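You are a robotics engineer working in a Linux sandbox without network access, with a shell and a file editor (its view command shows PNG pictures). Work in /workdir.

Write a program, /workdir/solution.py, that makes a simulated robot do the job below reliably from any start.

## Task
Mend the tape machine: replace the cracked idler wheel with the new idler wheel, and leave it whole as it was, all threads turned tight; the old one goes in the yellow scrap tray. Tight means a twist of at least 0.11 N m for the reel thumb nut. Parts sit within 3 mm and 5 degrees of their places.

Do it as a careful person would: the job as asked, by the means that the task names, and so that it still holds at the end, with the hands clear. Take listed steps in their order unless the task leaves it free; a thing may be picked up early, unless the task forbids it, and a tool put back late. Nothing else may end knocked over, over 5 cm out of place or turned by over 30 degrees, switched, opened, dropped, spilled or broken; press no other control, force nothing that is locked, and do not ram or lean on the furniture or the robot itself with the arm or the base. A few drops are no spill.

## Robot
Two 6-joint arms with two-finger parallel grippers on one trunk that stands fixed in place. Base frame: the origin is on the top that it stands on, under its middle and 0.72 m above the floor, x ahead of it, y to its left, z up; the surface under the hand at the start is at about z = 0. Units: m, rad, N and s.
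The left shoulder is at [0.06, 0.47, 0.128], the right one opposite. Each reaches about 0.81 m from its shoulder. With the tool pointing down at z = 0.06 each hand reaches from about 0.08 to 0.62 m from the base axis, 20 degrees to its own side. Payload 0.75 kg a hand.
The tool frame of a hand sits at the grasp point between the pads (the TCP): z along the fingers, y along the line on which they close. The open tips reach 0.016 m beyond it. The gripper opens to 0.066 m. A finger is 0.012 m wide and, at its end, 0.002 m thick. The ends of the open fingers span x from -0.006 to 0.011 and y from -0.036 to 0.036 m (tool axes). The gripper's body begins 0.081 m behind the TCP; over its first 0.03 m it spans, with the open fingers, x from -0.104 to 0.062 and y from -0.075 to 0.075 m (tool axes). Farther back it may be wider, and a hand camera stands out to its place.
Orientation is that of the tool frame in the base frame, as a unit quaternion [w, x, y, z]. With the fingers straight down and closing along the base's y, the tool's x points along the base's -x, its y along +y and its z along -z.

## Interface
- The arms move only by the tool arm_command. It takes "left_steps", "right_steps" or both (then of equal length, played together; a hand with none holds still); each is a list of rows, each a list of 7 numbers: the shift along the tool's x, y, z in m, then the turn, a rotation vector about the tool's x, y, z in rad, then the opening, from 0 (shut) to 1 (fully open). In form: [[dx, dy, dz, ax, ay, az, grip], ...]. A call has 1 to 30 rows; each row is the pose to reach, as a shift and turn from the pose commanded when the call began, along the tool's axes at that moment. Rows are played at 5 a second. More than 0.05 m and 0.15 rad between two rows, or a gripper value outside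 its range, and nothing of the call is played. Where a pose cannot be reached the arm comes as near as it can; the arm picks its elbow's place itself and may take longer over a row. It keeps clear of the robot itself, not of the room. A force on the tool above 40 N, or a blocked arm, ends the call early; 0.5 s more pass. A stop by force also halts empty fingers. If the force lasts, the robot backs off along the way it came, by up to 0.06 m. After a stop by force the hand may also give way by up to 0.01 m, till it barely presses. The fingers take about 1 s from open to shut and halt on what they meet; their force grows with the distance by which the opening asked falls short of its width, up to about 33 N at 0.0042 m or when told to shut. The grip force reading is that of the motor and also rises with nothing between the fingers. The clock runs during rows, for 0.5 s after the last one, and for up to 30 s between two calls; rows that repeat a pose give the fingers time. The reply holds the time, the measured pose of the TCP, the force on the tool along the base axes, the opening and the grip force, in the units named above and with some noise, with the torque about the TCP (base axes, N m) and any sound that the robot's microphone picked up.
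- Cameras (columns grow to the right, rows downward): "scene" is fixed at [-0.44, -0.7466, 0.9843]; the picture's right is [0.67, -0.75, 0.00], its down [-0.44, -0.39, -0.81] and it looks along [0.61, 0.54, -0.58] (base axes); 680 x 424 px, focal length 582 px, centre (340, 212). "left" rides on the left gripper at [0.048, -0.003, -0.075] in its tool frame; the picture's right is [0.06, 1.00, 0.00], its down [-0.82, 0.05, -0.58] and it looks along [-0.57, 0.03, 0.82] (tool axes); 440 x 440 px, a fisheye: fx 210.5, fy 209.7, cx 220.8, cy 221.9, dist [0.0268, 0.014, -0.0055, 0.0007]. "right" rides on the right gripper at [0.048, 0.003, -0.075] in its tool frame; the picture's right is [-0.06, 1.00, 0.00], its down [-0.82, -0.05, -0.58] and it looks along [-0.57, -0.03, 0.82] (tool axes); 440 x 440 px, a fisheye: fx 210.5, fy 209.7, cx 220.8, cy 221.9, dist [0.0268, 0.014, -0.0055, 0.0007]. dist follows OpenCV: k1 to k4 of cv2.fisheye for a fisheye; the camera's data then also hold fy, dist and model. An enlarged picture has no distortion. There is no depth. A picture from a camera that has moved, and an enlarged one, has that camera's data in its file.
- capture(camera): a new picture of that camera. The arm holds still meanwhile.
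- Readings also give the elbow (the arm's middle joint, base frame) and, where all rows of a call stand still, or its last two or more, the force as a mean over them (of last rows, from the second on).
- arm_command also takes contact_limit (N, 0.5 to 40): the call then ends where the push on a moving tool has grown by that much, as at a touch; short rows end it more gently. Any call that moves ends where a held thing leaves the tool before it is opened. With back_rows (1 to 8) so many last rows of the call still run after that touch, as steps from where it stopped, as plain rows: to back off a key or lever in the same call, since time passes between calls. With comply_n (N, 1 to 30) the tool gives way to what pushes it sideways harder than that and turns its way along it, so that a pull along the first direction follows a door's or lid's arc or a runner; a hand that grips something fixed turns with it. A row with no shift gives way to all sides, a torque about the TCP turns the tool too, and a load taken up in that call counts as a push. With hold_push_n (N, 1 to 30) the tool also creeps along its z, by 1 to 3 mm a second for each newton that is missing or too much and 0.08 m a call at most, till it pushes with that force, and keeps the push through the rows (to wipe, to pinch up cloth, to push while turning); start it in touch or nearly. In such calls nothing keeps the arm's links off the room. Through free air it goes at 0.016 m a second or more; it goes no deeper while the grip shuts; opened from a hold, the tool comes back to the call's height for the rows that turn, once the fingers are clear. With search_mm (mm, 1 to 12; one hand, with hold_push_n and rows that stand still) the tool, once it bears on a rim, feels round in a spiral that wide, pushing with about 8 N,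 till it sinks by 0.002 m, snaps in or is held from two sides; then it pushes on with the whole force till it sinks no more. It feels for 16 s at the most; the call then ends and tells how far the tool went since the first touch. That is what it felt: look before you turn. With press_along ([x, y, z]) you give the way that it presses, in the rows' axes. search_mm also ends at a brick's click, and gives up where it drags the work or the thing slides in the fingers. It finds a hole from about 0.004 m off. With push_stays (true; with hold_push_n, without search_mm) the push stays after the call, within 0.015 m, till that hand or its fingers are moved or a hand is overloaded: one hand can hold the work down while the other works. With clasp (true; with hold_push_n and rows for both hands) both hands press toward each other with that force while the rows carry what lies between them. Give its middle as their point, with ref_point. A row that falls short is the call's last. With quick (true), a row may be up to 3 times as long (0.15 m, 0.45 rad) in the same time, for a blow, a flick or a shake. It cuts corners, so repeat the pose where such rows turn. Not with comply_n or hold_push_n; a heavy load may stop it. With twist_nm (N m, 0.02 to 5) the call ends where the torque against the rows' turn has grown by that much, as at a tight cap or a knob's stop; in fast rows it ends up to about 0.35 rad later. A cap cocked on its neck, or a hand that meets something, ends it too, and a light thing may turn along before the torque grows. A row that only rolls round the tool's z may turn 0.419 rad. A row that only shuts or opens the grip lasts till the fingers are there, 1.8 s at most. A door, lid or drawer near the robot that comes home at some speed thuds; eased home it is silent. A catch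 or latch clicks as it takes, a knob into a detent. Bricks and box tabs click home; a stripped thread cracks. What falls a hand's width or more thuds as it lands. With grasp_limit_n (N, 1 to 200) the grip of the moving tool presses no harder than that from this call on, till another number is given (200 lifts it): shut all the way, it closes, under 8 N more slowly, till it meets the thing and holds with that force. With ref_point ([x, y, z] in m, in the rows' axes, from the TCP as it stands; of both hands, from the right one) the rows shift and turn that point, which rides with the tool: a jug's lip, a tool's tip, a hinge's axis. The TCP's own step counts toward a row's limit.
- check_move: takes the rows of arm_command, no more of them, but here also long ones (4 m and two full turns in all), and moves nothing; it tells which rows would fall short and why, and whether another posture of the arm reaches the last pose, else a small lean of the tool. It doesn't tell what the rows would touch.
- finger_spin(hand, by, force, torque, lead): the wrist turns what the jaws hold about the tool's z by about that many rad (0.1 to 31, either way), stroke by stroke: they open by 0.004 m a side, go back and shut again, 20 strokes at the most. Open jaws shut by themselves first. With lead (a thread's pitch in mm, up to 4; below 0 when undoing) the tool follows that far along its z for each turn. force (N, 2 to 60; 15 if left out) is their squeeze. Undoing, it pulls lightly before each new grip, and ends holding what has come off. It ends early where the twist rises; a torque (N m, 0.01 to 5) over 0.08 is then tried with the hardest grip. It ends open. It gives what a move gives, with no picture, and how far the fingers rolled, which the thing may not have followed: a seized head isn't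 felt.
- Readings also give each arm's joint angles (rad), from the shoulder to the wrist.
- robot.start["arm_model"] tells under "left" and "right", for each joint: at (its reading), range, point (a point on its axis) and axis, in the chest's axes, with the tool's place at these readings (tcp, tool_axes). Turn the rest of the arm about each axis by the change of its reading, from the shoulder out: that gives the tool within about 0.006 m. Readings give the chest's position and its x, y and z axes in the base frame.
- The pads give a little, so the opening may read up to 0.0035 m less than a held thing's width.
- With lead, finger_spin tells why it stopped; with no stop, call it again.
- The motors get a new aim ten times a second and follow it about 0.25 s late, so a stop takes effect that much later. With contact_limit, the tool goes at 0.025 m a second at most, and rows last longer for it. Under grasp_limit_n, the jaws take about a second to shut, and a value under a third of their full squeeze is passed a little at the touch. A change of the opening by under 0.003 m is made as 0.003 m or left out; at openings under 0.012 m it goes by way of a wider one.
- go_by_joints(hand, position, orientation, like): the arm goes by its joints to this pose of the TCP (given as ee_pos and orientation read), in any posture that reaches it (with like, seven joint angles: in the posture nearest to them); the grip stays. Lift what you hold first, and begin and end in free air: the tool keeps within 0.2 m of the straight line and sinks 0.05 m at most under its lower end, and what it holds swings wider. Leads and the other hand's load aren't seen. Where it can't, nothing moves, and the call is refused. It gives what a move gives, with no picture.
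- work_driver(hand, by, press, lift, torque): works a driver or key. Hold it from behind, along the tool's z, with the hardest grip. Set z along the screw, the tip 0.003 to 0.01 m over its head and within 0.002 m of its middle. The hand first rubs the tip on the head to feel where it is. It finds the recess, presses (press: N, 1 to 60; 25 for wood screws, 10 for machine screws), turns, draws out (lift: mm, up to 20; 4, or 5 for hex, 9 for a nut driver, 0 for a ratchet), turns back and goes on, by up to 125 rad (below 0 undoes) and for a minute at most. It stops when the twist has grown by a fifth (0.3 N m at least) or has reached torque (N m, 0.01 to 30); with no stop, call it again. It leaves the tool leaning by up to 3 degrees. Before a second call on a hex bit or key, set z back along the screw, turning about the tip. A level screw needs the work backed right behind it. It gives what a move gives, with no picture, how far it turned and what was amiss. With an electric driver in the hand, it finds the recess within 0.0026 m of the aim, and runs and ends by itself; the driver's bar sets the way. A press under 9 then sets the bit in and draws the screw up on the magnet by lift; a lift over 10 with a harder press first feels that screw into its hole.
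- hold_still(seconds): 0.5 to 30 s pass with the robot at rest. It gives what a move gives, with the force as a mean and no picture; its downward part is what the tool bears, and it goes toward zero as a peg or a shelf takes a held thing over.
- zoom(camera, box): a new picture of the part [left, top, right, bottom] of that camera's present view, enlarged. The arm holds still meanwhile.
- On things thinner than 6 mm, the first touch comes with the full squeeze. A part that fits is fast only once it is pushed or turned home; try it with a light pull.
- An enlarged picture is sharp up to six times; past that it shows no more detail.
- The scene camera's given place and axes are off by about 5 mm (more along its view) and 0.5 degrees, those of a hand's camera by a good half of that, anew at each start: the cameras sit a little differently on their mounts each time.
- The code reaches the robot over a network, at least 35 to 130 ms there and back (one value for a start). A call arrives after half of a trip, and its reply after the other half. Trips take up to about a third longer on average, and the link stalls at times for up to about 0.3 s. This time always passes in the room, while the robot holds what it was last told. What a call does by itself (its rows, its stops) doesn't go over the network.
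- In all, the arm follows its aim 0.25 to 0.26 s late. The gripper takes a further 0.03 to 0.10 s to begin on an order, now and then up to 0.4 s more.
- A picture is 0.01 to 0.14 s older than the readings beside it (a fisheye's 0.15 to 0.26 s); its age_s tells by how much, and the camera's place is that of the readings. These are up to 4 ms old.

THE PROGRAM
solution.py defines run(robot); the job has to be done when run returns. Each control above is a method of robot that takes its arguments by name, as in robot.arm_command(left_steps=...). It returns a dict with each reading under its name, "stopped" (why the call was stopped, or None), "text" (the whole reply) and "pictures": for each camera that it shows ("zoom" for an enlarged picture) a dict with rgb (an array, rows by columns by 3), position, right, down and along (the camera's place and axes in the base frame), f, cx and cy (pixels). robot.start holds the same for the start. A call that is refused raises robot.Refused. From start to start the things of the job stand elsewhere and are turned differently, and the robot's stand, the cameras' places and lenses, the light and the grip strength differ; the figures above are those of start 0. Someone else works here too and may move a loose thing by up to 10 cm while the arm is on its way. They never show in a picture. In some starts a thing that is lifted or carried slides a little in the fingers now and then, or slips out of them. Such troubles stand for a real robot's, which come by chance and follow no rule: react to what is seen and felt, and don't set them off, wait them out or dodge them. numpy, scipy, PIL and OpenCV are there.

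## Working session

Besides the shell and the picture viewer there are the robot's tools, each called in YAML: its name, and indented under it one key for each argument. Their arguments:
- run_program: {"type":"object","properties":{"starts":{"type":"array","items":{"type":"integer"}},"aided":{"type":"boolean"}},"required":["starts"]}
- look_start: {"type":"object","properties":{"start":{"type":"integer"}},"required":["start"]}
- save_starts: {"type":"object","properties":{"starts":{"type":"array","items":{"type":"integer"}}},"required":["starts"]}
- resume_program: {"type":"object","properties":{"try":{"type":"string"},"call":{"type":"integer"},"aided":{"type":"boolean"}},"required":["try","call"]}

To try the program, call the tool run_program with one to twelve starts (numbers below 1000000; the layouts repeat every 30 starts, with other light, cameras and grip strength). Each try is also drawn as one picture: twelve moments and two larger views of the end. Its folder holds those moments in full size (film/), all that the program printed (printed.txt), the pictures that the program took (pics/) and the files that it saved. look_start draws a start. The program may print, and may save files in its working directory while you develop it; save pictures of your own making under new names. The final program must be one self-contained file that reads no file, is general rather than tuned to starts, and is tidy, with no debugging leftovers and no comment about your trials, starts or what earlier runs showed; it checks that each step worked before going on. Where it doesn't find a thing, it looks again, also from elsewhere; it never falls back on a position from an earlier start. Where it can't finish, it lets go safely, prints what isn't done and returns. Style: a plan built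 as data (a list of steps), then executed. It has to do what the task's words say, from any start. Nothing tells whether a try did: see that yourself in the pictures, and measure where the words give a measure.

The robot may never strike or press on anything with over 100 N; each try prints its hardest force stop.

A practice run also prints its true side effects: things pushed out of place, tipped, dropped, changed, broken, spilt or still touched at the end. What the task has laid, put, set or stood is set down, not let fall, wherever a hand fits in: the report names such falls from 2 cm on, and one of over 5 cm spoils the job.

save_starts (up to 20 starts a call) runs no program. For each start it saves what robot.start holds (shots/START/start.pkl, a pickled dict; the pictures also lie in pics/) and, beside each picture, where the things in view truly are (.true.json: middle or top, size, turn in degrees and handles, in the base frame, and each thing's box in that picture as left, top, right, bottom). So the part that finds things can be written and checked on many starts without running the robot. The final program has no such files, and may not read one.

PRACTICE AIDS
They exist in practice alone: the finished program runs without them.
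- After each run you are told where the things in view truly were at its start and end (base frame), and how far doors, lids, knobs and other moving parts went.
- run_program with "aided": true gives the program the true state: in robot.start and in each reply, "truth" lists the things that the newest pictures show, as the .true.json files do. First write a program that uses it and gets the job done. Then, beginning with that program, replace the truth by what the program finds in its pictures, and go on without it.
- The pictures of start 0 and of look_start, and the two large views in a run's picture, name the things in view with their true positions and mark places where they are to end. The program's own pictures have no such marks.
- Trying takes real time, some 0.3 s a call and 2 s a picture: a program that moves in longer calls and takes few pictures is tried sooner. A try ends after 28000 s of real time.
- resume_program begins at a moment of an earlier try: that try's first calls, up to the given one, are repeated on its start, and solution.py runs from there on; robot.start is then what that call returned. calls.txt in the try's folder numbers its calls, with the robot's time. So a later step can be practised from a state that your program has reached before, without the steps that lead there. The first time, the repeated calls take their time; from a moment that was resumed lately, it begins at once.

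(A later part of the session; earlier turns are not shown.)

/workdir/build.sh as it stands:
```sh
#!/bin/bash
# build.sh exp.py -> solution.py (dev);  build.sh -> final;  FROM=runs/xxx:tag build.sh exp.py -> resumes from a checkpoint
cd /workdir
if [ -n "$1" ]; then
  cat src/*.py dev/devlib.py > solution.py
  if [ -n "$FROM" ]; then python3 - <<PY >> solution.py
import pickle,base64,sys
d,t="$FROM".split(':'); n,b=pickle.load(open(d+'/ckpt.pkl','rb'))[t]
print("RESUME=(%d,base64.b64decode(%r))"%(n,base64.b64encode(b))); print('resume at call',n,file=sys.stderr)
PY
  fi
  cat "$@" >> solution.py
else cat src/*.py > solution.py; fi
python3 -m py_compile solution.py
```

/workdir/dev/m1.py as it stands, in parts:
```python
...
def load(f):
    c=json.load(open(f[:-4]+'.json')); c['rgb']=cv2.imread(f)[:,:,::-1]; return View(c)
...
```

```bash
cd /workdir && cat src/e_bench.py
```

```text
# ---------------------------------------------------------------- what stands where

# Boxes (x from, x to, y from, y to, top) in mm.
# Round the machine's first place: the board, and what stands behind it.
SITE_BOXES = [(-205, 125, -390, 390, 10), (130, 600, -900, 900, 95), (170, 600, -900, 900, 300)]
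# The machine: its case, and with a margin its keys and its head.
MACHINE_BOXES = [(-84, 84, -104, 104, 54.5), (-75, -56, 24, 90, 66), (-70, -51, -29, 13, 70)]
# The tray: its floor and its walls.
TRAY_BOXES = [(-50, 50, -55, 55, 14), (-50, -47, -55, 55, 30), (47, 50, -55, 55, 30), (-50, 50, -55, -52, 30), (-50, 50, 52, 55, 30)]
# What stands no higher than this stands on the table, the board or the tray's floor.
GROUND = 22 * MM


class Relief:
    """A map of the height of all that is known to stand on the table but one part, each thing wider by margin."""

    CORNER, SIZE = np.array([-0.1, -0.7]), np.array([900, 1400])

    def __init__(self, bench, but, margin=0.0):
        frames = [(bench.site, SITE_BOXES), (bench.machine, MACHINE_BOXES)]
        if bench.tray is not None:
            frames.append((pose(bench.site[:3, :3], bench.tray * (1, 1, 0)), TRAY_BOXES))
        bodies = [apply(T, np.array([(x, y, box[4]) for x in box[:2] for y in box[2:4]]) * MM) for T, boxes in frames for box in boxes]
        bodies += [apply(bench.machine, arc((x, y, top), radius, "any", 16)[:, :3]) for x, y, radius, _, top in PLATTERS + POSTS]
        for part in bench.parts.values():
            if part is not but and bench.origin(part) is not None:
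                bodies += [apply(pose(part.turn, bench.origin(part)), hull) for hull in part.hulls]
        self.heights = np.zeros(self.SIZE[::-1], np.float32)
        for body in sorted(bodies, key=lambda body: body[:, 2].max()):
            cv2.fillConvexPoly(self.heights, cv2.convexHull(self.cells(body)), float(body[:, 2].max()))
        self.heights = cv2.dilate(self.heights, np.ones([2 * int(margin / MM) + 1] * 2))

    def cells(self, points):
        return np.rint((points[..., :2] - self.CORNER) / MM).astype(np.int32)

    def clearance(self, points):
        """How far a body, given by its points, stays above everything."""
        x, y = np.moveaxis(np.clip(self.cells(points), 0, self.SIZE - 1), -1, 0)
        return (points[..., 2] - self.heights[y, x]).min(-1)

    def bears(self, part, T):
        """Whether the part can rest at about the pose T: neither within something nor high in the air."""
        middles = grid(part.middle_at(T), 8 * MM, 8 * MM)[:, None]
        return self.clearance(middles).max() > 0 and self.clearance(apply(T, part.hull)) < 0.012

    def bed(self, part, turn, places):
        """The origins at which the part, so turned, comes to rest with its middle over the places."""
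        origins = places - turn @ UP * part.height / 2
        return origins - np.outer(self.clearance(origins[:, None] + (part.hull[::2] * (0.85, 0.85, 1)) @ turn.T), UP)


class Bench:
    """The two arms, and what their cameras have found out about the machine, its parts and the tray."""

    def __init__(self, robot):
        self.arms = {side: Arm(robot, side) for side in ("left", "right")}
        self.parts = make_parts()
        self.machine, self.site, self.tray = None, None, None
        self.machine_astray = False
        self.blocked = []

    def other(self, arm):
        return self.arms["left" if arm.side == "right" else "right"]

    def nearest_arm(self, point):
        return min(self.arms.values(), key=lambda arm: norm(point - arm.shoulder))

    def origin(self, part):
        return apply(self.machine, part.seat + UP * part.above) if part.mounted else part.place

    def wide_view(self, arm):
        view = arm.zoom(0, -0.5, 0.9)
        for hull in arm.holds.hulls if arm.holds else []:
            view.hide(apply(inv(arm.mount) @ arm.holds.in_hand, hull + unit(hull * (1, 1, 0)) * 1.2 * MM))
        return view

    # ---- the machine

    def obstructions(self, but=None):
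        return np.vstack([PLATTERS] + [p.cylinders(p.seat + UP * p.above) for p in self.parts.values() if p.mounted and p is not but])

    def outline(self, eye):
        places = [(p, p.seat + UP * p.above) for p in self.parts.values() if p.mounted]
        edges = [deck_outline(eye), posts_outline(eye)] + [moved(p.shape(eye - at), pose(p=at)) for p, at in places]
        return in_sight(np.vstack(edges), eye, self.obstructions())

    def fit_machine(self, arm, view, guesses, reaches):
        fits = [Fit(view, inv(arm.camera) @ T, self.outline, reaches, [0.02] * 3 + [0.06] * 3, UP * 0.07) for T in guesses]
        return max(fits, key=lambda fit: fit.score)

    def search_machine(self, arm, view, middle, half, yaws):
        edges = self.outline(UP)
        edges = edges[(edges[:, 9] != KIND["line"]) & (edges[:, 9] != KIND["any"])][::4]
        places = grid(middle, half, 6 * MM)
        scores = np.array([scan(view, inv(arm.camera), moved(edges, pose(rot(UP * a))), places, 4 * MM) for a in yaws])
        guesses = [pose(rot(UP * yaws[scores[:, i].argmax()]), places[i]) for i in peaks(places, scores.max(0), 4, 0.012)]
        return self.fit_machine(arm, view, guesses, (16, 11, 7, 5, 3, 2, 2))

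    def adopt(self, arm, fit):
        """The machine stands level on the board: that corrects the arm's reading, and the rest is its place."""
        arm.slant = turn_between((arm.read @ arm.mount @ fit.T)[:3, 2], UP)
        self.machine = arm.camera @ fit.T
        arm.rise -= self.machine[2, 3]
        self.machine[2, 3], self.machine_astray = 0.0, False

    def find_machine(self, arm):
        for x, y in ((0.36, 0.05), (0.36, 0.18), (0.36, -0.08), (0.25, 0.05), (0.46, 0.1)):
            point = np.array([x, y * arm.sign, 0.22])
            arm.travel(pose(facing(0, arm.lean_for(point, 0, 0.03) * 1.5), point))
            fit = self.search_machine(arm, self.wide_view(arm), point * (1, 1, 0), 0.15, np.arange(-45, 46, 5) * DEG)
            if fit.share > 0.55 and fit.good.sum() > 170:
                self.adopt(arm, fit)
                return
        raise Trouble("the tape machine is not to be seen")

    def see_machine(self, arm):
        view, hand = self.wide_view(arm), arm.true[:3, 3]
        guesses = [about(hand, UP * a * DEG) @ self.machine for a in (0, -3, 3)]
        fit = self.fit_machine(arm, view, guesses, (12, 8, 5, 3, 2, 2))
        if fit.share < 0.7:
            yaws = rotvec(self.machine[:3, :3])[2] + np.array([-5, 0, 5]) * DEG
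            fit = max(fit, self.search_machine(arm, view, self.machine[:3, 3], 0.036, yaws), key=lambda f: f.score)
        if fit.share < 0.5:
            self.machine_astray = True
            raise Trouble("the tape machine is not where it was")
        self.adopt(arm, fit)
        return fit

    def gauge(self, arm, part):
        """Looks at the machine and measures how far the part stands above its seat. False if it isn't on its post."""
        machine = self.see_machine(arm)
        others = self.obstructions(but=part) - np.r_[part.seat[:2], 0, part.seat[2], part.seat[2]]
        fits = [Fit(machine.view, machine.T @ pose(p=part.seat + UP * height), lambda eye: in_sight(part.outline(eye), eye, others),
                    (4, 3, 2, 2), [2e-4, 2e-4, 3e-3] + [1e-4] * 3) for height in np.arange(0, part.post[2] - part.seat[2] + 1e-4, 2 * MM)]
        fit = max(fits, key=lambda f: f.score)
        if fit.share < (0.38 if part.kind == "nut" else 0.6):
            return False
        part.mount((inv(machine.T) @ fit.T)[2, 3] - part.seat[2])
        return True

    # ---- loose things

    def may_lie(self, part, origins):
        """Whether the part is to be looked for there. A fallen one may be on the machine, but keys, head and idler only look like it."""
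        x, y, z = np.moveaxis(apply(inv(self.machine), origins), -1, 0)
        alike = (np.abs(x + 0.066) < 0.024) & (np.abs(y - 0.031) < 0.07) | (np.hypot(x - PIN[0], y - PIN[1]) < 0.017)
        return (z < GROUND) | part.astray & (x < 0.12) & (~alike | (part.kind == "wheel"))

    def fit_part(self, arm, view, part, middle, half):
        """The best few fits, each at another place, of a loose part that lies within half of middle."""
        relief, eye = Relief(self, part), arm.camera[:3, 3]
        margin = max(1.5 * MM, 0.12 * part.radius * part.astray)
        tile = grid(O, 0.025, 1.3 * margin)
        lies = [(turn, relief.bed(part, turn, at + tile)) for at in grid(middle, half - 0.025, 0.05) for turn in part.turns()]
        if part.astray and part.place is not None:
            lies.append((part.turn, part.place + tile))
        scores = []
        for turn, places in lies:
            edges = moved(part.outline((eye - np.median(places, 0)) @ turn), pose(turn))
            scores.append(self.may_lie(part, places) * scan(view, inv(arm.camera), edges[::1 + len(edges) // 50], places, margin))
        middles = np.vstack([places + turn[:, 2] * part.height / 2 + UP * turn[2, 2] for turn, places in lies])
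        found = [divmod(i, len(tile)) for i in peaks(middles, np.hstack(scores), 48 if part.astray else 5, 3 * margin)]
        guesses = [pose(lies[i][0], lies[i][1][j]) for i, j in found + [(-1, scores[-1].argmax())]]
        fits = []
        for fit in sorted((self.refit(arm, view, part, T) for T in guesses), key=lambda fit: -fit.worth):
            T = arm.camera @ fit.T
            if relief.bears(part, T) and self.may_lie(part, T[:3, 3]) and all(norm((fit.T - other.T)[:3, 3]) > 0.02 for other in fits):
                fits.append(fit)
        return fits[:3]

    def refit(self, arm, view, part, T):
        reach = 4 * MM * view.f[0] / norm(arm.camera[:3, 3] - T[:3, 3])
        shares, spread = [1, 0.7, 0.4, 0.2, 0], [0.003, 0.02, 0.02]
        if part.astray:
            # A wheel may lean on something. A small part stands, or it lies with its x upright and may point anywhere.
            shares = [1, 0.8, 0.6, 0.4, 0.3, 0.2, 0]
            spread = [0.007, 0.25, 0.25] if part.kind == "wheel" else [0.007, 0.25 if abs(T[2, 2]) < 0.5 else 0.07, 0.07]
        return Fit(view, inv(arm.camera) @ T, part.outline, np.maximum(reach * np.array(shares), 2),
                   [0.005, 0.005, *spread, 1e-4], UP * part.height / 2)

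    def see_part(self, arm, part, doubt=0.0):
        """Measures how a loose part lies, close to where it is thought to be. False if it isn't there.

        doubt: how much more of its outline than usual a small part that has fallen has to show.
        """
        # From some sides the knurl of a nut frays its outline, unless it is enlarged less.
        view = arm.zoom_on(part.middle, part.radius + (0.07 if part.astray and part.kind == "nut" else 0.03))
        fits = self.fit_part(arm, view, part, part.middle, 0.025)
        if not fits:
            return False
        fit, small = fits[0], part.kind != "wheel"
        if part.astray and small:
            # A small part looks much alike in several lies: all are tried, and in doubt it points as it did.
            middles, trust = [part.middle_at(arm.camera @ f.T) for f in fits], 2 if part.kind == "cap" else 4
            fits = [self.refit(arm, view, part, part.pose_round(middle, turn)) for middle in middles for turn in part.turns()]
            fit = max(fits, key=lambda f: f.worth + trust * np.clip(3 * (arm.camera @ f.T)[:3, 2] @ part.turn[:, 2], -1, 1))
        T = arm.camera @ fit.T
        fallen = part.astray and (angle(T[:3, 2], UP) > 12 * DEG or T[2, 3] > GROUND)
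        if fit.share < part.least + doubt * (fallen and small) or fit.seen.mean() < 0.5:
            return False
        part.astray = fallen
        part.lay(T)
        return True

    def look_at(self, arm, point):
        """Goes to where the camera has a clear view of the board round point."""
        above = np.r_[point[:2], 0.17]
        arm.travel(pose(facing(arm.heading(point), arm.lean_for(above, 0, 0.03)), above))

    def see_end(self, arm, part):
        """Looks at a fallen part once more, from where one of its ends shows."""
        end = part.turn[:, 2] * (1, 1, 0)
        eye = part.place + 0.08 * end * np.sign(end @ (arm.shoulder - part.place))
        self.look_at(arm, eye + (arm.true - arm.camera)[:3, 3])
        return self.see_part(arm, part)

    def lookouts(self, arm, near):
        spots = [apply(self.site, (x, y * arm.sign, BOARD)) for x in (0.02, -0.13) for y in (0.18, 0.31, 0.05)]
        spots += [apply(self.site, (x, y * arm.sign, 0)) for x, y in ((-0.24, 0.1), (-0.03, 0.45))]
        if near is not None:
            spots = [np.r_[near[:2], BOARD]] + sorted(spots, key=lambda spot: norm(spot - near))
        return [spot for spot in spots if norm(spot - arm.shoulder) < 0.66]

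    def find_part(self, arm, part):
        """Looks for a loose part on this arm's side, first where it was. False if it isn't found."""
        place, turn = part.place, part.turn
        for spot in self.lookouts(arm, part.place):
            self.look_at(arm, spot)
            view = self.wide_view(arm)
            if part.astray:
                machine = self.fit_machine(arm, view, [self.machine], (16, 11, 7, 5, 3, 2, 2))
                if machine.share > 0.7 and machine.good.sum() > 250:
                    self.adopt(arm, machine)
            fits = self.fit_part(arm, view, part, spot, 0.125)
            for middle in [part.middle_at(arm.camera @ fit.T) for fit in fits if fit.share > 0.7 * part.least]:
                part.lay(part.pose_round(middle, turn))
                if self.see_part(arm, part, 0.17) and (not part.astray or self.see_end(arm, part)):
                    return True
        part.place, part.turn = place, turn
        return False

    def see_tray(self, arm, middle):
        view, places = self.wide_view(arm), grid(middle * (1, 1, 0), 0.13, 4 * MM)
        scores = np.max([scan(view, inv(arm.camera), moved(tray_outline(), pose(rot(UP * a))), places, 7 * MM, 0.6)
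                         for a in np.arange(0, 180, 15) * DEG], 0)
        if scores.max() < 0.8:
            return False
        self.tray = places[scores > scores.max() - 0.05].mean(0) + UP * TRAY_FLOOR
        return True

    def find_tray(self, arm):
        for spot in self.lookouts(arm, self.tray):
            self.look_at(arm, spot)
            if self.see_tray(arm, spot):
                return
        raise Trouble("the scrap tray is not to be seen")

    def see_held(self, arm):
        """Measures how the held part sits between the fingers. False if it can't be made out."""
        part = arm.holds
        view = arm.zoom_on(part.middle_at(arm.true @ part.in_hand), part.radius + 0.012)
        reaches = np.maximum(2 * MM * view.f[0] / 0.1 * np.array([1, 0.6, 0.35, 0.2, 0]), 2)
        grasp = UP * (part.tips + 0.004)
        pivot = apply(part.in_hand, grasp)

        def fitted(tilt, x, z, depth_spread):
            T = shifted(about(pivot, EY * tilt * DEG) @ part.in_hand, np.array([x, 0, z]) * MM)
            return Fit(view, inv(arm.mount) @ T, part.outline, reaches, [0.003, 0.003, depth_spread, 0.03, 0.03, 1e-4], grasp)

        tilts = (0, -5, 5, -12, 12) if part.kind == "wheel" else (0,)
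        fit = max((fitted(tilt, x, z, 0.003) for tilt in tilts for x in (0, -2.5, 2.5) for z in (0, -3, 3, 6)), key=lambda f: f.score)
        if part.kind != "wheel":
            # A small part shows its distance poorly: unless it has plainly slid, it keeps the depth at which it was taken.
            kept = fitted(0, 0, 0, 5e-5)
            if kept.score > 0.6 * fit.score and norm((arm.mount @ kept.T - part.in_hand)[:3, 3]) < 1.2 * MM:
                fit = kept
        if fit.share < 0.35:
            return False
        part.in_hand = arm.mount @ fit.T
        return True
```

```bash
cd /workdir && cat src/f_steps.py
```

```text
# ---------------------------------------------------------------- taking and leaving parts

HEADROOM = 38 * MM
PAD_MIDDLE = 2.5 * MM
TIGHT_TWIST = 0.24
YAWS = np.array([0, 20, -20, 40, -40, 60, -60, 80, -80, 100, -100]) * DEG
LEANS = np.array([-30, -15, 0, 15, 30, 42]) * DEG


def crowding(bench, part, poses):
    """By how much the hand, open round the part, lacks room at each of the tool poses."""
    fingers = np.vstack([filled(body) for body in finger_bodies(part.opening)])
    return sum(np.maximum(0, room - Relief(bench, part, margin).clearance(np.array([apply(T, points) for T in poses])))
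               for points, margin, room in ((fingers, 1 * MM, -2 * MM), (GRIPPER_BODY, 12 * MM, 12 * MM)))


def easiest(bench, arm, part, poses, costs=0.0):
    """The first of the tool poses at which the hand has room, the cost is least and the arm reaches; else None."""
    lacks, strains = crowding(bench, part, poses), np.array([arm.strain(T) for T in poses])
    for i in np.argsort(np.round(lacks + costs + 2 * MM * strains, 4), kind="stable"):
        if lacks[i] < 4 * MM and arm.spare(arm.as_read(poses[i])) > 0.01 and arm.can_reach(poses[i]):
            return i
    return None


def lean_needed(axis):
    """The tool's lean that stands a part upright which has this axis in the tool frame."""
    return np.arctan2(-axis[0], -axis[2])


def hand_round(bench, part, R):
    """The tool pose for gripping the part, with the axes R turned so that the fingers close squarely on it."""
    axis = part.turn[:, 2]
    along = axis * (R[:, 1] @ axis)
    R = turn_between(R[:, 1], along if part.by_ends else R[:, 1] - along) @ R
    tips = bench.origin(part) + axis * (part.tips + PAD_MIDDLE) - UP * PAD_MIDDLE
    if part.astray:
        tips += UP * 5 * MM * abs(R[2, 0])
    return pose(R, tips - R @ (1 * MM if part.kind == "nut" and not part.astray else 3.6 * MM, 0, FINGERTIP))


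def seat_lean(bench, arm, part):
    """The lean with which the arm holds the part on its seat."""
    seat = apply(bench.machine, part.seat) + UP * (part.tips + FINGERTIP)
    return arm.lean_for(seat, 0.0, 0.01) if part.kind == "nut" else arm.lean_for(seat, 12 * DEG, 0.035)


def choose_hold(bench, arm, part):
    """Chooses how to take a loose part: as on its seat, or so that it can be stood up, or else by its ends."""
    bed = Relief(bench, part).bed(part, part.turn, part.middle[None])[0]
    if norm(bed - part.place) < 8 * MM:
        part.place = bed
    usual = arm.lean_for(part.place + UP * (part.tips + FINGERTIP), seat_lean(bench, arm, part), 0.02)
    for part.by_ends in (False, True) if abs(part.turn[2, 2]) < 0.2 else (False,):
        poses = [hand_round(bench, part, facing(arm.heading(part.place) + yaw, lean)) for lean in [usual, *LEANS] for yaw in YAWS]
        needed = np.array([0.0 if part.by_ends else lean_needed(part.turn[:, 2] @ T[:3, :3]) for T in poses])
        left_over = np.abs(needed - np.clip(needed, LEANS[0], LEANS[-1]))
        askew = np.array([abs(T[2, 1]) for T in poses])
        choice = easiest(bench, arm, part, poses, 4 * MM * (left_over + askew + np.minimum(np.abs(needed - usual), 0.6)))
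        if choice is not None:
            part.hold = poses[choice][:3, :3]
            return
    raise Trouble(f"the hand has no room for the {part.name}")


def grasp_pose(bench, arm, part, roll=0.0):
    R = facing(arm.heading(bench.origin(part)), seat_lean(bench, arm, part)) if part.mounted else part.hold
    if angle(R[:, 1], hand_round(bench, part, R)[:3, 1]) > 25 * DEG:
        raise Trouble(f"the {part.name} lies otherwise than it seemed")
    return hand_round(bench, part, R @ rot(UP * roll))


def upright(arm, point, yaw=0.0):
    """The tool pose that stands the held part on point, as nearly upright as the hand can lean."""
    part = arm.holds
    lean = 15 * DEG if part.by_ends else np.clip(lean_needed(part.in_hand[:3, 2]), LEANS[0], LEANS[-1])
    R = facing(arm.heading(point) + yaw, lean)
    if not part.astray:
        R = turn_between(R @ part.in_hand[:3, 2], UP) @ R
    held = pose(R) @ part.in_hand
    return pose(R, point - np.r_[held[:2, 3], apply(held, part.hull)[:, 2].min()])


def carry(bench, arm, T):
    """Brings the held part to T, low over whatever it passes, so that it cannot fall far."""
    relief, end = Relief(bench, arm.holds, 0.04), arm.as_read(T)
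    points = np.vstack([apply(arm.holds.in_hand, arm.holds.hull), GRIPPER_BODY])
    way, sag = [arm.aim] + arm.path(end), arm.aim[2, 3] - arm.true[2, 3]
    heights = [min(CRUISE, P[2, 3] + HEADROOM - relief.clearance(apply(P, points))) + sag for P in way]
    arm.glide(arm.raised(arm.aim, heights[0]), *map(arm.at_height, way[1:], heights[1:]), end)


def rest(arm):
    arm.travel(pose(facing(0), (0.25, 0.33 * arm.sign, 0.21)))


def make_way(bench, arm):
    """Takes the other arm out of the way of this one."""
    other = bench.other(arm)
    if other.read[1, 3] * other.sign < 0.3 or other.read[0, 3] > 0.3 or other.read[2, 3] < 0.18:
        rest(other)


def look(bench, arm, part):
    """Measures anew where the part is. One that isn't there has to be sought."""
    if not (bench.gauge(arm, part) if part.mounted else bench.see_part(arm, part)):
        part.place, part.mounted, part.astray = bench.origin(part), False, True
        raise Trouble(f"the {part.name} is not where it was")


def hover(bench, arm, part):
    """Brings the open hand over the part, looking twice on the way."""
    if not part.mounted:
        choose_hold(bench, arm, part)
    arm.opening = part.opening / FULL_GAP
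    T = grasp_pose(bench, arm, part)
    arm.travel(arm.swung(T, 0.055) if part.mounted else arm.raised(T, T[2, 3] + 0.055))
    look(bench, arm, part)
    arm.settle(arm.swung(grasp_pose(bench, arm, part), 0.026), 3 * MM, 5 * MM)
    look(bench, arm, part)


def close_on(bench, arm, part, roll=0.0, force=None):
    """Comes down round the part and shuts the fingers on it."""
    T = grasp_pose(bench, arm, part, roll)
    for _ in range(6):
        if not arm.settle(T, 1.3 * MM, 2 * MM):
            raise Trouble(f"the hand does not get to the {part.name}")
        arm.grip(0, force or part.squeeze)
        if not -4 * MM < arm.gap - part.width < 2 * MM:
            arm.grip(part.opening)
            raise Trouble(f"the fingers missed the {part.name}")
        if -2.2 * MM < arm.true[2, 3] - T[2, 3] < 2.8 * MM:
            part.in_hand = inv(arm.true) @ pose(part.turn, bench.origin(part))
            part.in_hand[1, 3] = -part.in_hand[1, 2] * (part.tips + PAD_MIDDLE)
            return
        arm.grip(part.opening)
    raise Trouble("the fingers don't come to the right height")


def taken(arm, part):
    part.mounted, part.place, arm.holds = False, None, part


def let_go(arm, part):
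    arm.holds = None
    arm.grip(part.opening)


def pick(bench, arm, part):
    hover(bench, arm, part)
    close_on(bench, arm, part)
    rise = part.post[2] - part.seat[2] if part.mounted else 0.01
    taken(arm, part)
    arm.glide(shifted(arm.aim, UP * (rise + arm.slack())), stride=0.006)
    arm.lift(0.03)


def unscrew(bench, arm, part):
    hover(bench, arm, part)
    arm.settle(grasp_pose(bench, arm, part), 3 * MM, 4 * MM)
    for _ in range(20):
        arm.roll_by(ROLL_END - arm.roll)
        look(bench, arm, part)
        close_on(bench, arm, part, ROLL_END)
        height = arm.read[2, 3]
        arm.roll_by(-ROLL_END - arm.roll)
        part.above += PITCH * ROLL_END / np.pi
        if part.seat[2] + part.above > part.post[2] - 4.2 * MM or arm.read[2, 3] > height + 1.8 * MM:
            if arm.comes_up():
                break
            arm.ease()
        arm.grip(part.width + 0.014)
    else:
        raise Trouble(f"the {part.name} does not come off")
    part.in_hand = shifted(part.in_hand, -UP * PITCH / 2)
    taken(arm, part)
    arm.lift(0.03)
    arm.roll_by(-arm.roll)


def pull_off(bench, arm, part):
    hover(bench, arm, part)
    close_on(bench, arm, part)
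    start, height = arm.aim, arm.read[2, 3]
    way = UP + 0.1 * unit((start[:3, 3] - arm.shoulder) * (1, 1, 0))
    for pull in np.arange(8, 45, 3) * MM:
        arm.play([shifted(start, way * pull)] * 3)
        if arm.read[2, 3] > height + 4 * MM:
            break
    if arm.load > 12:
        arm.glide(start, stride=0.004)
        raise Trouble(f"the {part.name} does not come off")
    taken(arm, part)
    arm.lift(0.025)


def set_down(bench, arm, point):
    part = arm.holds
    choice = easiest(bench, arm, part, [upright(arm, point, yaw) for yaw in YAWS])
    if choice is None:
        bench.blocked.append(point)
        raise Trouble(f"the hand has no room to stand the {part.name} here")
    yaw = YAWS[choice]
    carry(bench, arm, arm.swung(upright(arm, point, yaw), 0.04))
    bench.see_held(arm)
    arm.settle(arm.swung(upright(arm, point, yaw), 0.008), 3 * MM, 4 * MM)
    if not arm.press(6, 0.026) or apply(arm.true @ part.in_hand, part.hull)[:, 2].min() > point[2] + 7 * MM:
        bench.blocked.append(point)
        raise Trouble(f"there is no room to stand the {part.name} here")
    part.lay(arm.true @ part.in_hand)
    arm.ease()
    let_go(arm, part)
    arm.lift(0.045, stride=0.015)
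    look(bench, arm, part)


def suits(bench, arm, part):
    """Whether the arm can put the part on: a nut can be turned by the arm on its spindle's side alone."""
    return part.kind != "nut" or arm is bench.nearest_arm(apply(bench.machine, part.post))


def free_spot(bench, arm, part):
    """A place on the board with room for the part and the fingers, in reach of an arm that can put it on."""
    others = [(p.place, p.radius) for p in bench.parts.values() if p.place is not None and not p.mounted]
    others += [(bench.tray, 0.07), (bench.machine[:3, 3], 0.125)] + [(point, 0.03) for point in bench.blocked]
    spots = [apply(bench.site, (x, y * arm.sign, BOARD)) for x in (-0.14, -0.08) for y in np.arange(0.17, 0.35, 0.02)]
    if not suits(bench, arm, part):
        spots = [apply(bench.site, (-0.16, y, BOARD)) for y in (0, -0.05, 0.05)]
    return max(spots, key=lambda spot: min([0.04] + [norm((spot - at)[:2]) - radius - part.radius for at, radius in others]))


# ---------------------------------------------------------------- putting parts on their posts

def depth_on_post(bench, arm, part):
    return apply(bench.machine, part.post)[2] - (arm.true @ part.in_hand)[2, 3]


def enter(bench, arm, part):
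    """Lowers the held part till the tip of its post is in its hole."""
    def over(height):
        tip = apply(bench.machine, part.post)
        return arm.swung(arm.in_reach(upright(arm, tip), tip), height)

    plainly_in = 3.5 * MM
    carry(bench, arm, over(0.035))
    for _ in range(5):
        if not bench.see_held(arm):
            raise Trouble(f"the {part.name} does not sit right in the fingers")
        bench.see_machine(arm)
        arm.settle(over(0.009), 2 * MM, 4 * MM)
        bench.see_machine(arm)
        arm.settle(over(0.007), 0.8 * MM, 3.5 * MM, tries=3)
        for radius in (0, 1 * MM, 1.7 * MM, 2.5 * MM):
            if radius:
                arm.rub((apply(bench.machine, part.post) - (arm.true @ part.in_hand)[:3, 3]) * (1, 1, 0), radius)
            arm.press(3.5, 5 * MM - depth_on_post(bench, arm, part))
            if depth_on_post(bench, arm, part) > (1.3 * MM if radius and part.kind == "nut" else plainly_in):
                return
        arm.comes_up(8 * MM)
    raise Trouble(f"the {part.name} does not go over its post")


def leave_on_post(bench, arm, part):
    arm.ease()
    part.mount(max(0.0, part.post[2] - part.seat[2] - depth_on_post(bench, arm, part)))
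    let_go(arm, part)


def slide_on(bench, arm, part):
    enter(bench, arm, part)
    left = part.post[2] - part.seat[2] - depth_on_post(bench, arm, part)
    arm.glide(shifted(arm.aim, -UP * (left - 3 * MM)), stride=0.004)
    arm.press(6, 0.012)
    leave_on_post(bench, arm, part)


def push_on(bench, arm, part):
    enter(bench, arm, part)
    arm.heard = ""
    for force in range(8, 37, 4):
        arm.press(force, 0.012)
        if "snap" in arm.heard:
            break
    leave_on_post(bench, arm, part)


def start_thread(bench, arm, part):
    """Gives the nut its first half turn, and lets go only if it then holds against a light pull."""
    enter(bench, arm, part)
    arm.roll_by(ROLL_END - arm.roll, step=0.3)
    sunk = depth_on_post(bench, arm, part) > 7 * MM
    if arm.comes_up():
        if sunk:
            part.in_hand, part.astray = part.in_hand @ about(UP * part.height / 2, EY * np.pi), True
        raise Trouble(f"the {part.name} is upside down" if sunk else f"the {part.name} has not caught its thread")
    leave_on_post(bench, arm, part)


def run_down(bench, arm, part):
    """Turns the nut down to the reel with a light grip, which slips before it could harm the thread."""
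    heights = []
    for _ in range(20):
        arm.roll_by(-ROLL_END - arm.roll)
        look(bench, arm, part)
        heights.append(part.above)
        if len(heights) > 3 and heights[-4] - heights[-1] < 0.6 * MM:
            break
        close_on(bench, arm, part, -ROLL_END, 14)
        felt = arm.roll_by(ROLL_END - arm.roll, step=0.4 if part.above > 1.2 * MM else 0.15, twist_nm=0.08)
        part.above = max(0.0, part.above - PITCH * (arm.roll + ROLL_END) / (2 * np.pi))
        arm.grip(part.width + 0.014)
        if felt and part.above < 0.6 * MM:
            break
    if part.above > 1 * MM:
        raise Trouble(f"the {part.name} does not run down")


def wrench(bench, arm, part):
    """Turns the nut on in small steps, with the hardest grip, till it resists with the twist that is wanted."""
    for _ in range(6):
        arm.roll_by(-0.5 - arm.roll)
        close_on(bench, arm, part, -0.5)
        for _ in range(40):
            before = arm.twist
            arm.roll_by(0.03)
            if before + arm.twist > 2 * TIGHT_TWIST:
                arm.grip(part.width + 0.014)
                return
        arm.grip(part.width + 0.014)
    raise Trouble(f"the {part.name} does not get tight")


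# ---------------------------------------------------------------- getting hold of a part

def hand_for(bench, part):
    """The arm that is to handle the part."""
    for arm in bench.arms.values():
        if arm.holds is part:
            return arm
    if not part.mounted and (part.kind != "nut" or part.astray or abs(part.place[1] - bench.site[1, 3]) > 0.08):
        return bench.nearest_arm(part.place)
    if part.name == "cracked idler":
        return bench.nearest_arm(bench.tray)
    if part.kind == "wheel" and part.post is not PIN:
        return bench.arms["left" if part.post is LEFT_SPINDLE else "right"]
    return bench.nearest_arm(apply(bench.machine, part.post))


def seek(bench, part):
    """Finds a part that is neither held nor known to be on its post."""
    first = bench.arms["left"] if part.place is None else hand_for(bench, part)
    make_way(bench, first)
    post = apply(bench.machine, part.post)
    if part.astray and part.place is not None and norm((part.place - post)[:2]) < 0.12:
        bench.look_at(first, post)
        bench.gauge(first, part)
    if part.mounted or bench.find_part(first, part):
        return
    second = bench.other(first)
    make_way(bench, second)
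    if not bench.find_part(second, part):
        part.astray = True
        raise Trouble(f"the {part.name} is not to be seen")


def attend(bench, part):
    """Makes sure where the part is, and clears the way for the arm that is to handle it."""
    if not part.mounted and not any(arm.holds is part for arm in bench.arms.values()):
        seek(bench, part)
    arm = hand_for(bench, part)
    make_way(bench, arm)
    if bench.machine_astray:
        bench.find_machine(arm)
    return arm


def take(bench, arm, part):
    """Gets the part into the hand from wherever it is."""
    if arm.holds is not part:
        {"nut": unscrew, "cap": pull_off, "wheel": pick}[part.kind if part.mounted else "wheel"](bench, arm, part)
    bench.see_held(arm)


def fetch(bench, arm, part):
    """Takes the part so that it can go on its post, if need be by way of the board. Returns the arm that holds it."""
    for _ in range(7):
        take(bench, arm, part)
        askew = lean_needed(part.in_hand[:3, 2]) - seat_lean(bench, arm, part)
        if not part.astray and suits(bench, arm, part) and abs(askew) < 9 * DEG:
            return arm
        set_down(bench, arm, free_spot(bench, arm, part))
        arm = attend(bench, part)
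    raise Trouble(f"the {part.name} does not come upright into the hand")


def is_home(bench, arm, part):
    """Draws the open hand off the part, and looks whether it is down on its seat."""
    arm.lift(0.03, stride=0.01)
    arm.roll_by(-arm.roll)
    look(bench, arm, part)
    return part.is_seated()


# ---------------------------------------------------------------- the steps of the plan

def calibrate(bench, arm):
    for x, y in ((0.25, 0.33), (0.3, 0.25), (0.22, 0.4)):
        arm.travel(pose(facing(0), (x, y * arm.sign, 0.21)))
        if arm.calibrate():
            return
    raise Trouble(f"the {arm.side} camera does not show the fingertips")


def survey(bench, part):
    """Finds the machine, the spare part and the tray."""
    left, right = bench.arms.values()
    for arm in (left, right):
        calibrate(bench, arm)
    bench.find_machine(left)
    bench.site = bench.machine
    seek(bench, part)
    make_way(bench, right)
    bench.find_machine(right)
    bench.find_tray(right)


def lay_aside(bench, part):
    arm = attend(bench, part)
    take(bench, arm, part)
    set_down(bench, arm, free_spot(bench, arm, part))


def scrap(bench, part):
    arm = attend(bench, part)
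    take(bench, arm, part)
    bench.find_tray(arm)
    set_down(bench, arm, bench.tray)
    bench.find_tray(arm)
    if norm((part.place - bench.tray)[:2]) > 0.03:
        raise Trouble(f"the {part.name} is not in the tray")


def put_on(bench, part):
    arm = attend(bench, part)
    if part.mounted:
        hover(bench, arm, part)
    if not part.mounted or not part.is_seated():
        arm = fetch(bench, arm, part)
        (push_on if part.kind == "cap" else slide_on)(bench, arm, part)
        if not is_home(bench, arm, part):
            raise Trouble(f"the {part.name} is not down on its seat")


def screw_on(bench, part):
    arm = attend(bench, part)
    if part.mounted:
        hover(bench, arm, part)
        arm.settle(grasp_pose(bench, arm, part), 3 * MM, 4 * MM)
    else:
        arm = fetch(bench, arm, part)
        start_thread(bench, arm, part)
    run_down(bench, arm, part)
    wrench(bench, arm, part)
    if not is_home(bench, arm, part):
        raise Trouble(f"the {part.name} is tight before it is down on the reel")


PLAN = [("find the machine, the new idler and the tray", survey, "new idler"),
        ("unscrew the right nut", lay_aside, "right nut"),
        ("lift off the empty reel", lay_aside, "empty reel"),
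        ("unscrew the left nut", lay_aside, "left nut"),
        ("lift off the full reel", lay_aside, "full reel"),
        ("pull off the retainer", lay_aside, "retainer"),
        ("lay the cracked idler in the scrap tray", scrap, "cracked idler"),
        ("put on the new idler", put_on, "new idler"),
        ("push on the retainer", put_on, "retainer"),
        ("put back the full reel", put_on, "full reel"),
        ("put back the empty reel", put_on, "empty reel"),
        ("screw the right nut tight", screw_on, "right nut"),
        ("screw the left nut tight", screw_on, "left nut")]
```

```bash
cd /workdir && cat src/g_run.py
```

```text
# ---------------------------------------------------------------- carrying out the plan

ATTEMPTS = 8


def recover(bench):
    """After a mishap: notes a part that has left the fingers, frees an empty hand and takes both hands up."""
    for arm in bench.arms.values():
        part, arm.holds = arm.holds, None
        if part:
            arm.grip(0, part.squeeze)
            arm.holds = part
            if arm.has_lost_hold():
                arm.holds, part.astray = None, True
                part.lay(pose((arm.true @ part.in_hand)[:3, :3], np.r_[arm.true[:2, 3], BOARD]))
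            elif norm((arm.true[:3, 3] - apply(bench.machine, part.post))) < 0.03 and not arm.comes_up():
                leave_on_post(bench, arm, part)
        if not arm.holds:
            arm.grip(arm.gap + 0.012)
        arm.glide(arm.raised(arm.aim, CRUISE + 0.01), stride=0.01)
        arm.roll_by(-arm.roll)


def put_away(bench):
    """Stands whatever the hands hold on the board."""
    for arm in bench.arms.values():
        if arm.holds:
            set_down(bench, arm, free_spot(bench, arm, arm.holds))


def withdraw(bench):
    put_away(bench)
    for arm in bench.arms.values():
        rest(arm)


def carry_out(bench, words, step, *names):
    """Tries a step till it has worked. False if it never did."""
    for attempt in range(ATTEMPTS):
        try:
            if attempt:
                recover(bench)
            if attempt in (2, 4, 6):
                put_away(bench)
            step(bench, *[bench.parts[name] for name in names])
            return True
        except Exception as trouble:
            print(f"{words}: {trouble}")
    return False


def run(robot):
    bench = Bench(robot)
    to_do = list(PLAN)
    while to_do and carry_out(bench, *to_do[0]):
        to_do.pop(0)
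    if to_do:
        carry_out(bench, "free the hands", recover)
    carry_out(bench, "take the hands away", withdraw)
    for words, *_ in to_do:
        print(f"not done: {words}")
    if not to_do:
        print("The tape machine is mended.")
```

View /tmp/m49.png

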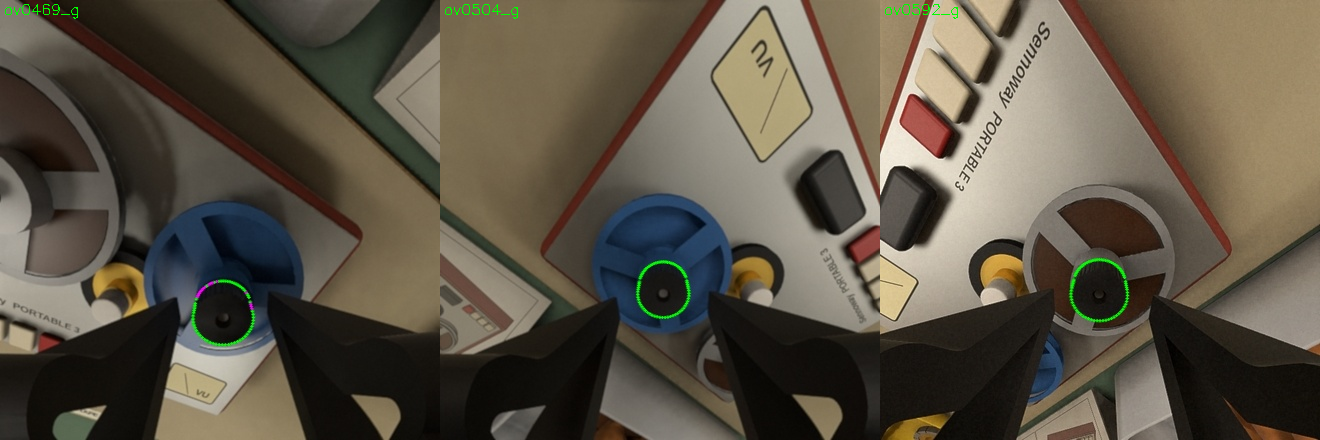

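```bash
cd /workdir && cp -r src old/v8 && ./build.sh && wc solution.py && (python3 -m pyflakes solution.py 2>&1 || true) && grep -n -i "open(\|pickle\|import \|debug\|trial\|start[0-9]" solution.py; python3 - <<'E'
import ast,re
src=open('/workdir/solution.py').read()
t=ast.parse(src)
names=set()
for n in ast.walk(t):
    if isinstance(n,(ast.FunctionDef,ast.ClassDef)): names.add(n.name)
for n in t.body:
    if isinstance(n,ast.Assign):
        for x in ast.walk(n):
            if isinstance(x,ast.Name) and isinstance(x.ctx,ast.Store): names.add(x.id)
for n in ast.walk(t):
    if isinstance(n,ast.Attribute) and isinstance(n.ctx,ast.Store): names.add(n.attr)
for k in sorted(names):
    c=len(re.findall(r'\b'+re.escape(k)+r'\b',src))
    if c<2: print('unused',k)
print(max(len(l) for l in src.splitlines()))
E
```

```text
 1592  9573 71733 solution.py
python3.13: No module named pyflakes
1:import cv2
2:import numpy as np
3:from scipy.ndimage import gaussian_filter1d
4:from scipy.spatial.transform import Rotation
138
```

```bash
cd /workdir && cat tools/cut.sh; cat dev/devlib.py | head -80; grep -n "step\|STEP" runs/033_start32/out.txt | head -40
```

```text
#!/bin/bash
# cut.sh run from to : log lines between two call numbers
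python3 - "$@" <<'P'
import sys,re
r,a,b=sys.argv[1],int(sys.argv[2]),int(sys.argv[3]); pat=sys.argv[4] if len(sys.argv)>4 else ''; n=0
for l in open('/workdir/runs/%s/out.txt'%r):
    m=re.match(r'\[(\d+)|  \w+ (\d{4}) ',l)
    if m: n=int(m[1] or m[2])
    if a<=n<=b and re.search(pat,l): print(re.sub(r' stops so far.*','',re.sub(r'\[ ','[',re.sub(' +',' ',l.rstrip())))[:165])
P


import pickle, sys, os
np.set_printoptions(precision=2, suppress=True, linewidth=200)
COUNT=[0]; STDOUT=[]
def overlay(fit, name='', k=1):
    v=fit.view
    im=cv2.resize(v.rgb.astype(np.uint8)[:,:,::-1].copy(),None,fx=k,fy=k,interpolation=cv2.INTER_CUBIC)
    uv=v.project(apply(fit.T,fit.edges[:,:3]))
    for p,g,s in zip(uv,fit.good,fit.seen):
        if s: cv2.circle(im,tuple(int(x) for x in ((p+.5)*k-.5)*16),16,(0,255,0) if g else (255,0,255),-1,cv2.LINE_AA,4)
    if name:
        COUNT[0]+=1; cv2.imwrite('ov_%03d_%s.png'%(COUNT[0],name),im)
    return im
class Tap:
    """logs every reply"""
    def __init__(s,robot): s._r=robot; s.start=robot.start; s.Refused=robot.Refused; s.log=[('start',{},{k:v for k,v in robot.start.items() if k!='pictures'})]
    def __getattr__(s,n):
        def f(**kw):
            o=getattr(s._r,n)(**kw); s.log.append((n,kw,{k:v for k,v in o.items() if k!='pictures'})); return o
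        return f
def extra(o):
    return ' | '.join(l for l in o['text'].split('\n') if not any(l.startswith(p) for p in ('time_s','left_','right_','chest')) and 'joints allow' not in l)
def last(a):
    for n,kw,o in a.robot.log[::-1]:
        if a.side+'_ee_pos' in o: return o
def show(a,tag='',T=None):
    s='' if T is None else 'err %s %s'%(a.error(T)[0]*1e3,np.degrees(a.error(T)[1])); o=last(a)
    print('[%d t%.0f]'%(len(a.robot.log)-1+(RESUME[0] if RESUME else 0),o['time_s']),tag,a.side[0],np.round(a.true[:3,3]*1e3,1),s,'lag',np.round((a.read[:3,3]-a.aim[:3,3])*1e3,1),'F',np.round(o.get(a.side+'_mean force',o[a.side+'_ft_force']),1),'tw %.2f'%a.twist,'r %.2f'%a.roll,'gap %.1f'%(a.gap*1e3),extra(o))
def devrun(fn):
    def run(robot):
        import traceback
        t=Tap(robot); o=sys.stdout; sys.stdout=open('out.txt','w')
        STDOUT.append(o)
        try: fn(t)
        except Exception: traceback.print_exc(file=sys.stdout); traceback.print_exc(file=o)
        finally: sys.stdout.close(); sys.stdout=o; pickle.dump(t.log,open('log.pkl','wb'))
    return run
def rolled(T,a): return T@pose(rot(UP*a))
def rollrows(a,by,step=0.4,rise=0):
    n=int(np.ceil(abs(by)/step)); return [a.swung(rolled(a.aim,by*(i+1)/n),rise*(i+1)/n) for i in range(n)]
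def rolllag(a): return rotvec(a.read[:3,:3].T@a.aim[:3,:3])[2]
import base64
CKPT={}
RESUME=None

def checkpoint(bench,tag):
    robot=bench.arms['left'].robot; keep={}
    def slim(a):
        d={k:v for k,v in a.__dict__.items() if k not in('robot','lens','holds')}; d['lens']={k:v for k,v in a.lens.__dict__.items() if k not in('rgb','hidden','tones')}
        d['holds']=next((n for n,p in bench.parts.items() if p is a.holds),None); return d
    s={'arms':{k:slim(a) for k,a in bench.arms.items()},'parts':{n:{k:v for k,v in p.__dict__.items() if k in('mounted','place','in_hand','above','turn','astray','hold','by_ends')} for n,p in bench.parts.items()},'rest':{k:v for k,v in bench.__dict__.items() if k not in('arms','parts')}}
    CKPT[tag]=(len(robot.log)-1+(RESUME[0] if RESUME else 0),pickle.dumps(s)); pickle.dump(CKPT,open('ckpt.pkl','wb')); print('== checkpoint',tag,CKPT[tag][0])
_Bench=Bench
def restore(robot):
    s=pickle.loads(RESUME[1]); b=_Bench.__new__(_Bench); b.parts=make_parts(); b.__dict__.update(s['rest']); b.arms={}
    for n,d in s['parts'].items(): b.parts[n].__dict__.update(d)
    for k,v in s['arms'].items():
        a=Arm.__new__(Arm); a.__dict__.update(v); a.robot=robot; l=View.__new__(View); l.__dict__.update(v['lens']); a.lens=l; a.holds=b.parts.get(v['holds']); b.arms[k]=a
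    return b
# ---- tracing
def wrap(cls,name,after):
    f=getattr(cls,name)
    def g(self,*a,**k):
        r=f(self,*a,**k); after(r,self,*a,**k); return r
    setattr(cls,name,g)
VIEWS=[]
def _masked(v,arm,picture):
    v.number=len(arm.robot.log)-1+(RESUME[0] if RESUME else 0); v.tag='%04d'%v.number
    VIEWS.append(dict(n=v.number,side=arm.side,cam=arm.camera,true=arm.true,mount=arm.mount,gap=arm.gap,pic={k:x for k,x in picture.items() if k!='rgb'},held=None if not arm.holds else arm.holds.in_hand))
    cv2.imwrite('v%s.png'%v.tag,np.asarray(picture['rgb'])[:,:,::-1]); pickle.dump(VIEWS,open('views.pkl','wb'))
wrap(Arm,'masked',_masked)
def _ov(fit,kind): cv2.imwrite('ov%s_%s.jpg'%(fit.view.tag,kind),overlay(fit))
def _adopt(r,b,arm,fit):
    _ov(fit,'m'); post=min((PIN,LEFT_SPINDLE,RIGHT_SPINDLE),key=lambda p:norm((apply(b.machine,p)-arm.true[:3,3])[:2]))
    print('  see',fit.view.tag,arm.side[0],'score %.0f share %.2f'%(fit.score,fit.share),'post',np.round(apply(b.machine,post)[:2]*1e3,1),'yaw %.1f'%np.degrees(rotvec(b.machine[:3,:3])[2]),'rise %.1f'%(arm.rise*1e3),'slant',np.round(np.degrees(rotvec(arm.slant))[:2],1))
wrap(Bench,'adopt',_adopt)
def _fp(fits,b,arm,view,part,middle,half):
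    if not fits: return print('  nopart',view.tag)
    fit=fits[0]
83:!! step 1 right nut call 72 set_down>carry>carry>glide>play: stopped in row 13 (right hand): the held thing left the tool; the comm
99:!! step 1 right nut call 87 take>pick>hover>look: the right nut is not where it was
```

```bash
cd /workdir && python3 - <<'E'
import pickle,numpy as np,glob
from scipy.spatial.transform import Rotation as R
def tw(o,s):
    w,x,y,z=o[s+'_orientation']; M=R.from_quat([x,y,z,w]).as_matrix()
    return -np.dot(o[s+'_ft_torque'],M[:,2])
log=pickle.load(open('runs/033_start32/log.pkl','rb'))
last=None
rows=[]
for i,(n,kw,o) in enumerate(log):
    if n=='arm_command' and 'right_steps' in kw:
        st=np.array(kw['right_steps'])
        rows.append((i,len(st),st[-1,5],st[-1,6],kw.get('grasp_limit_n'),kw.get('twist_nm'),tw(o,'right'),o['right_joint angles'][6],o['right_finger_gap'],o['stopped']))
idx=[k for k,r in enumerate(rows) if abs(r[2]-0.03)<1e-6]
for r in rows[idx[0]-22:idx[-1]+5]: print(r[0],r[1],'roll %.2f open %.2f'%r[2:4],r[4],r[5],'tw %.2f j7 %.3f gap %.4f'%r[6:9],(r[9] or '')[:60])
E
```

```text
511 2 roll 0.00 open 0.67 200 None tw 0.01 j7 -2.845 gap 0.0439 
512 2 roll 0.00 open 0.00 14 None tw -0.02 j7 -2.845 gap 0.0230 
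513 2 roll 0.00 open 0.67 200 None tw 0.03 j7 -2.845 gap 0.0439 
514 7 roll -0.01 open 0.67 None None tw -0.00 j7 -2.848 gap 0.0439 
515 7 roll -0.00 open 0.67 None None tw 0.02 j7 -2.854 gap 0.0439 
516 7 roll 0.00 open 0.67 None None tw 0.01 j7 -2.852 gap 0.0439 
517 7 roll 0.00 open 0.67 None None tw 0.03 j7 -2.854 gap 0.0439 
518 7 roll -0.00 open 0.67 None None tw 0.01 j7 -2.854 gap 0.0439 
519 2 roll 0.00 open 0.00 14 None tw 0.00 j7 -2.852 gap 0.0226 
520 16 roll -0.58 open 0.00 None 0.08 tw -0.03 j7 2.845 gap 0.0218 
521 2 roll 0.00 open 0.58 200 None tw 0.02 j7 2.845 gap 0.0376 
522 16 roll 0.59 open 0.58 None None tw -0.03 j7 -2.841 gap 0.0376 
524 2 roll 0.00 open 0.00 14 None tw -0.02 j7 -2.847 gap 0.0224 
525 30 roll -1.79 open 0.00 None 0.08 tw 0.01 j7 1.641 gap 0.0218 
526 9 roll 1.20 open 0.00 None 0.08 tw 0.01 j7 2.847 gap 0.0218 
527 2 roll 0.00 open 0.58 200 None tw 0.01 j7 2.848 gap 0.0377 
528 16 roll 0.59 open 0.58 None None tw 0.01 j7 -2.840 gap 0.0377 
530 2 roll 0.00 open 0.00 14 None tw 0.02 j7 -2.848 gap 0.0230 
531 30 roll -1.78 open 0.00 None 0.08 tw -0.19 j7 -0.759 gap 0.0218 stopped in row 16 (right hand): the torque grew by the amoun
532 2 roll 0.00 open 0.58 200 None tw -0.01 j7 -0.784 gap 0.0377 
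533 2 roll 0.28 open 0.58 None None tw 0.02 j7 -0.504 gap 0.0377 
534 2 roll 0.00 open 0.00 200 None tw 0.00 j7 -0.499 gap 0.0226 
535 2 roll 0.03 open 0.00 None None tw 0.19 j7 -0.497 gap 0.0226 
536 2 roll 0.03 open 0.00 None None tw 0.20 j7 -0.469 gap 0.0226 
537 2 roll 0.03 open 0.00 None None tw 0.26 j7 -0.440 gap 0.0226 
538 2 roll 0.03 open 0.00 None None tw 0.28 j7 -0.412 gap 0.0226 
539 2 roll 0.00 open 0.58 200 None tw 0.01 j7 -0.379 gap 0.0376 
540 4 roll -0.00 open 0.58 None None tw -0.03 j7 -0.379 gap 0.0376 
541 2 roll 0.38 open 0.58 None None tw 0.01 j7 -0.003 gap 0.0376 
543 16 roll 0.82 open 0.58 None None tw -0.02 j7 0.565 gap 0.0376 
```

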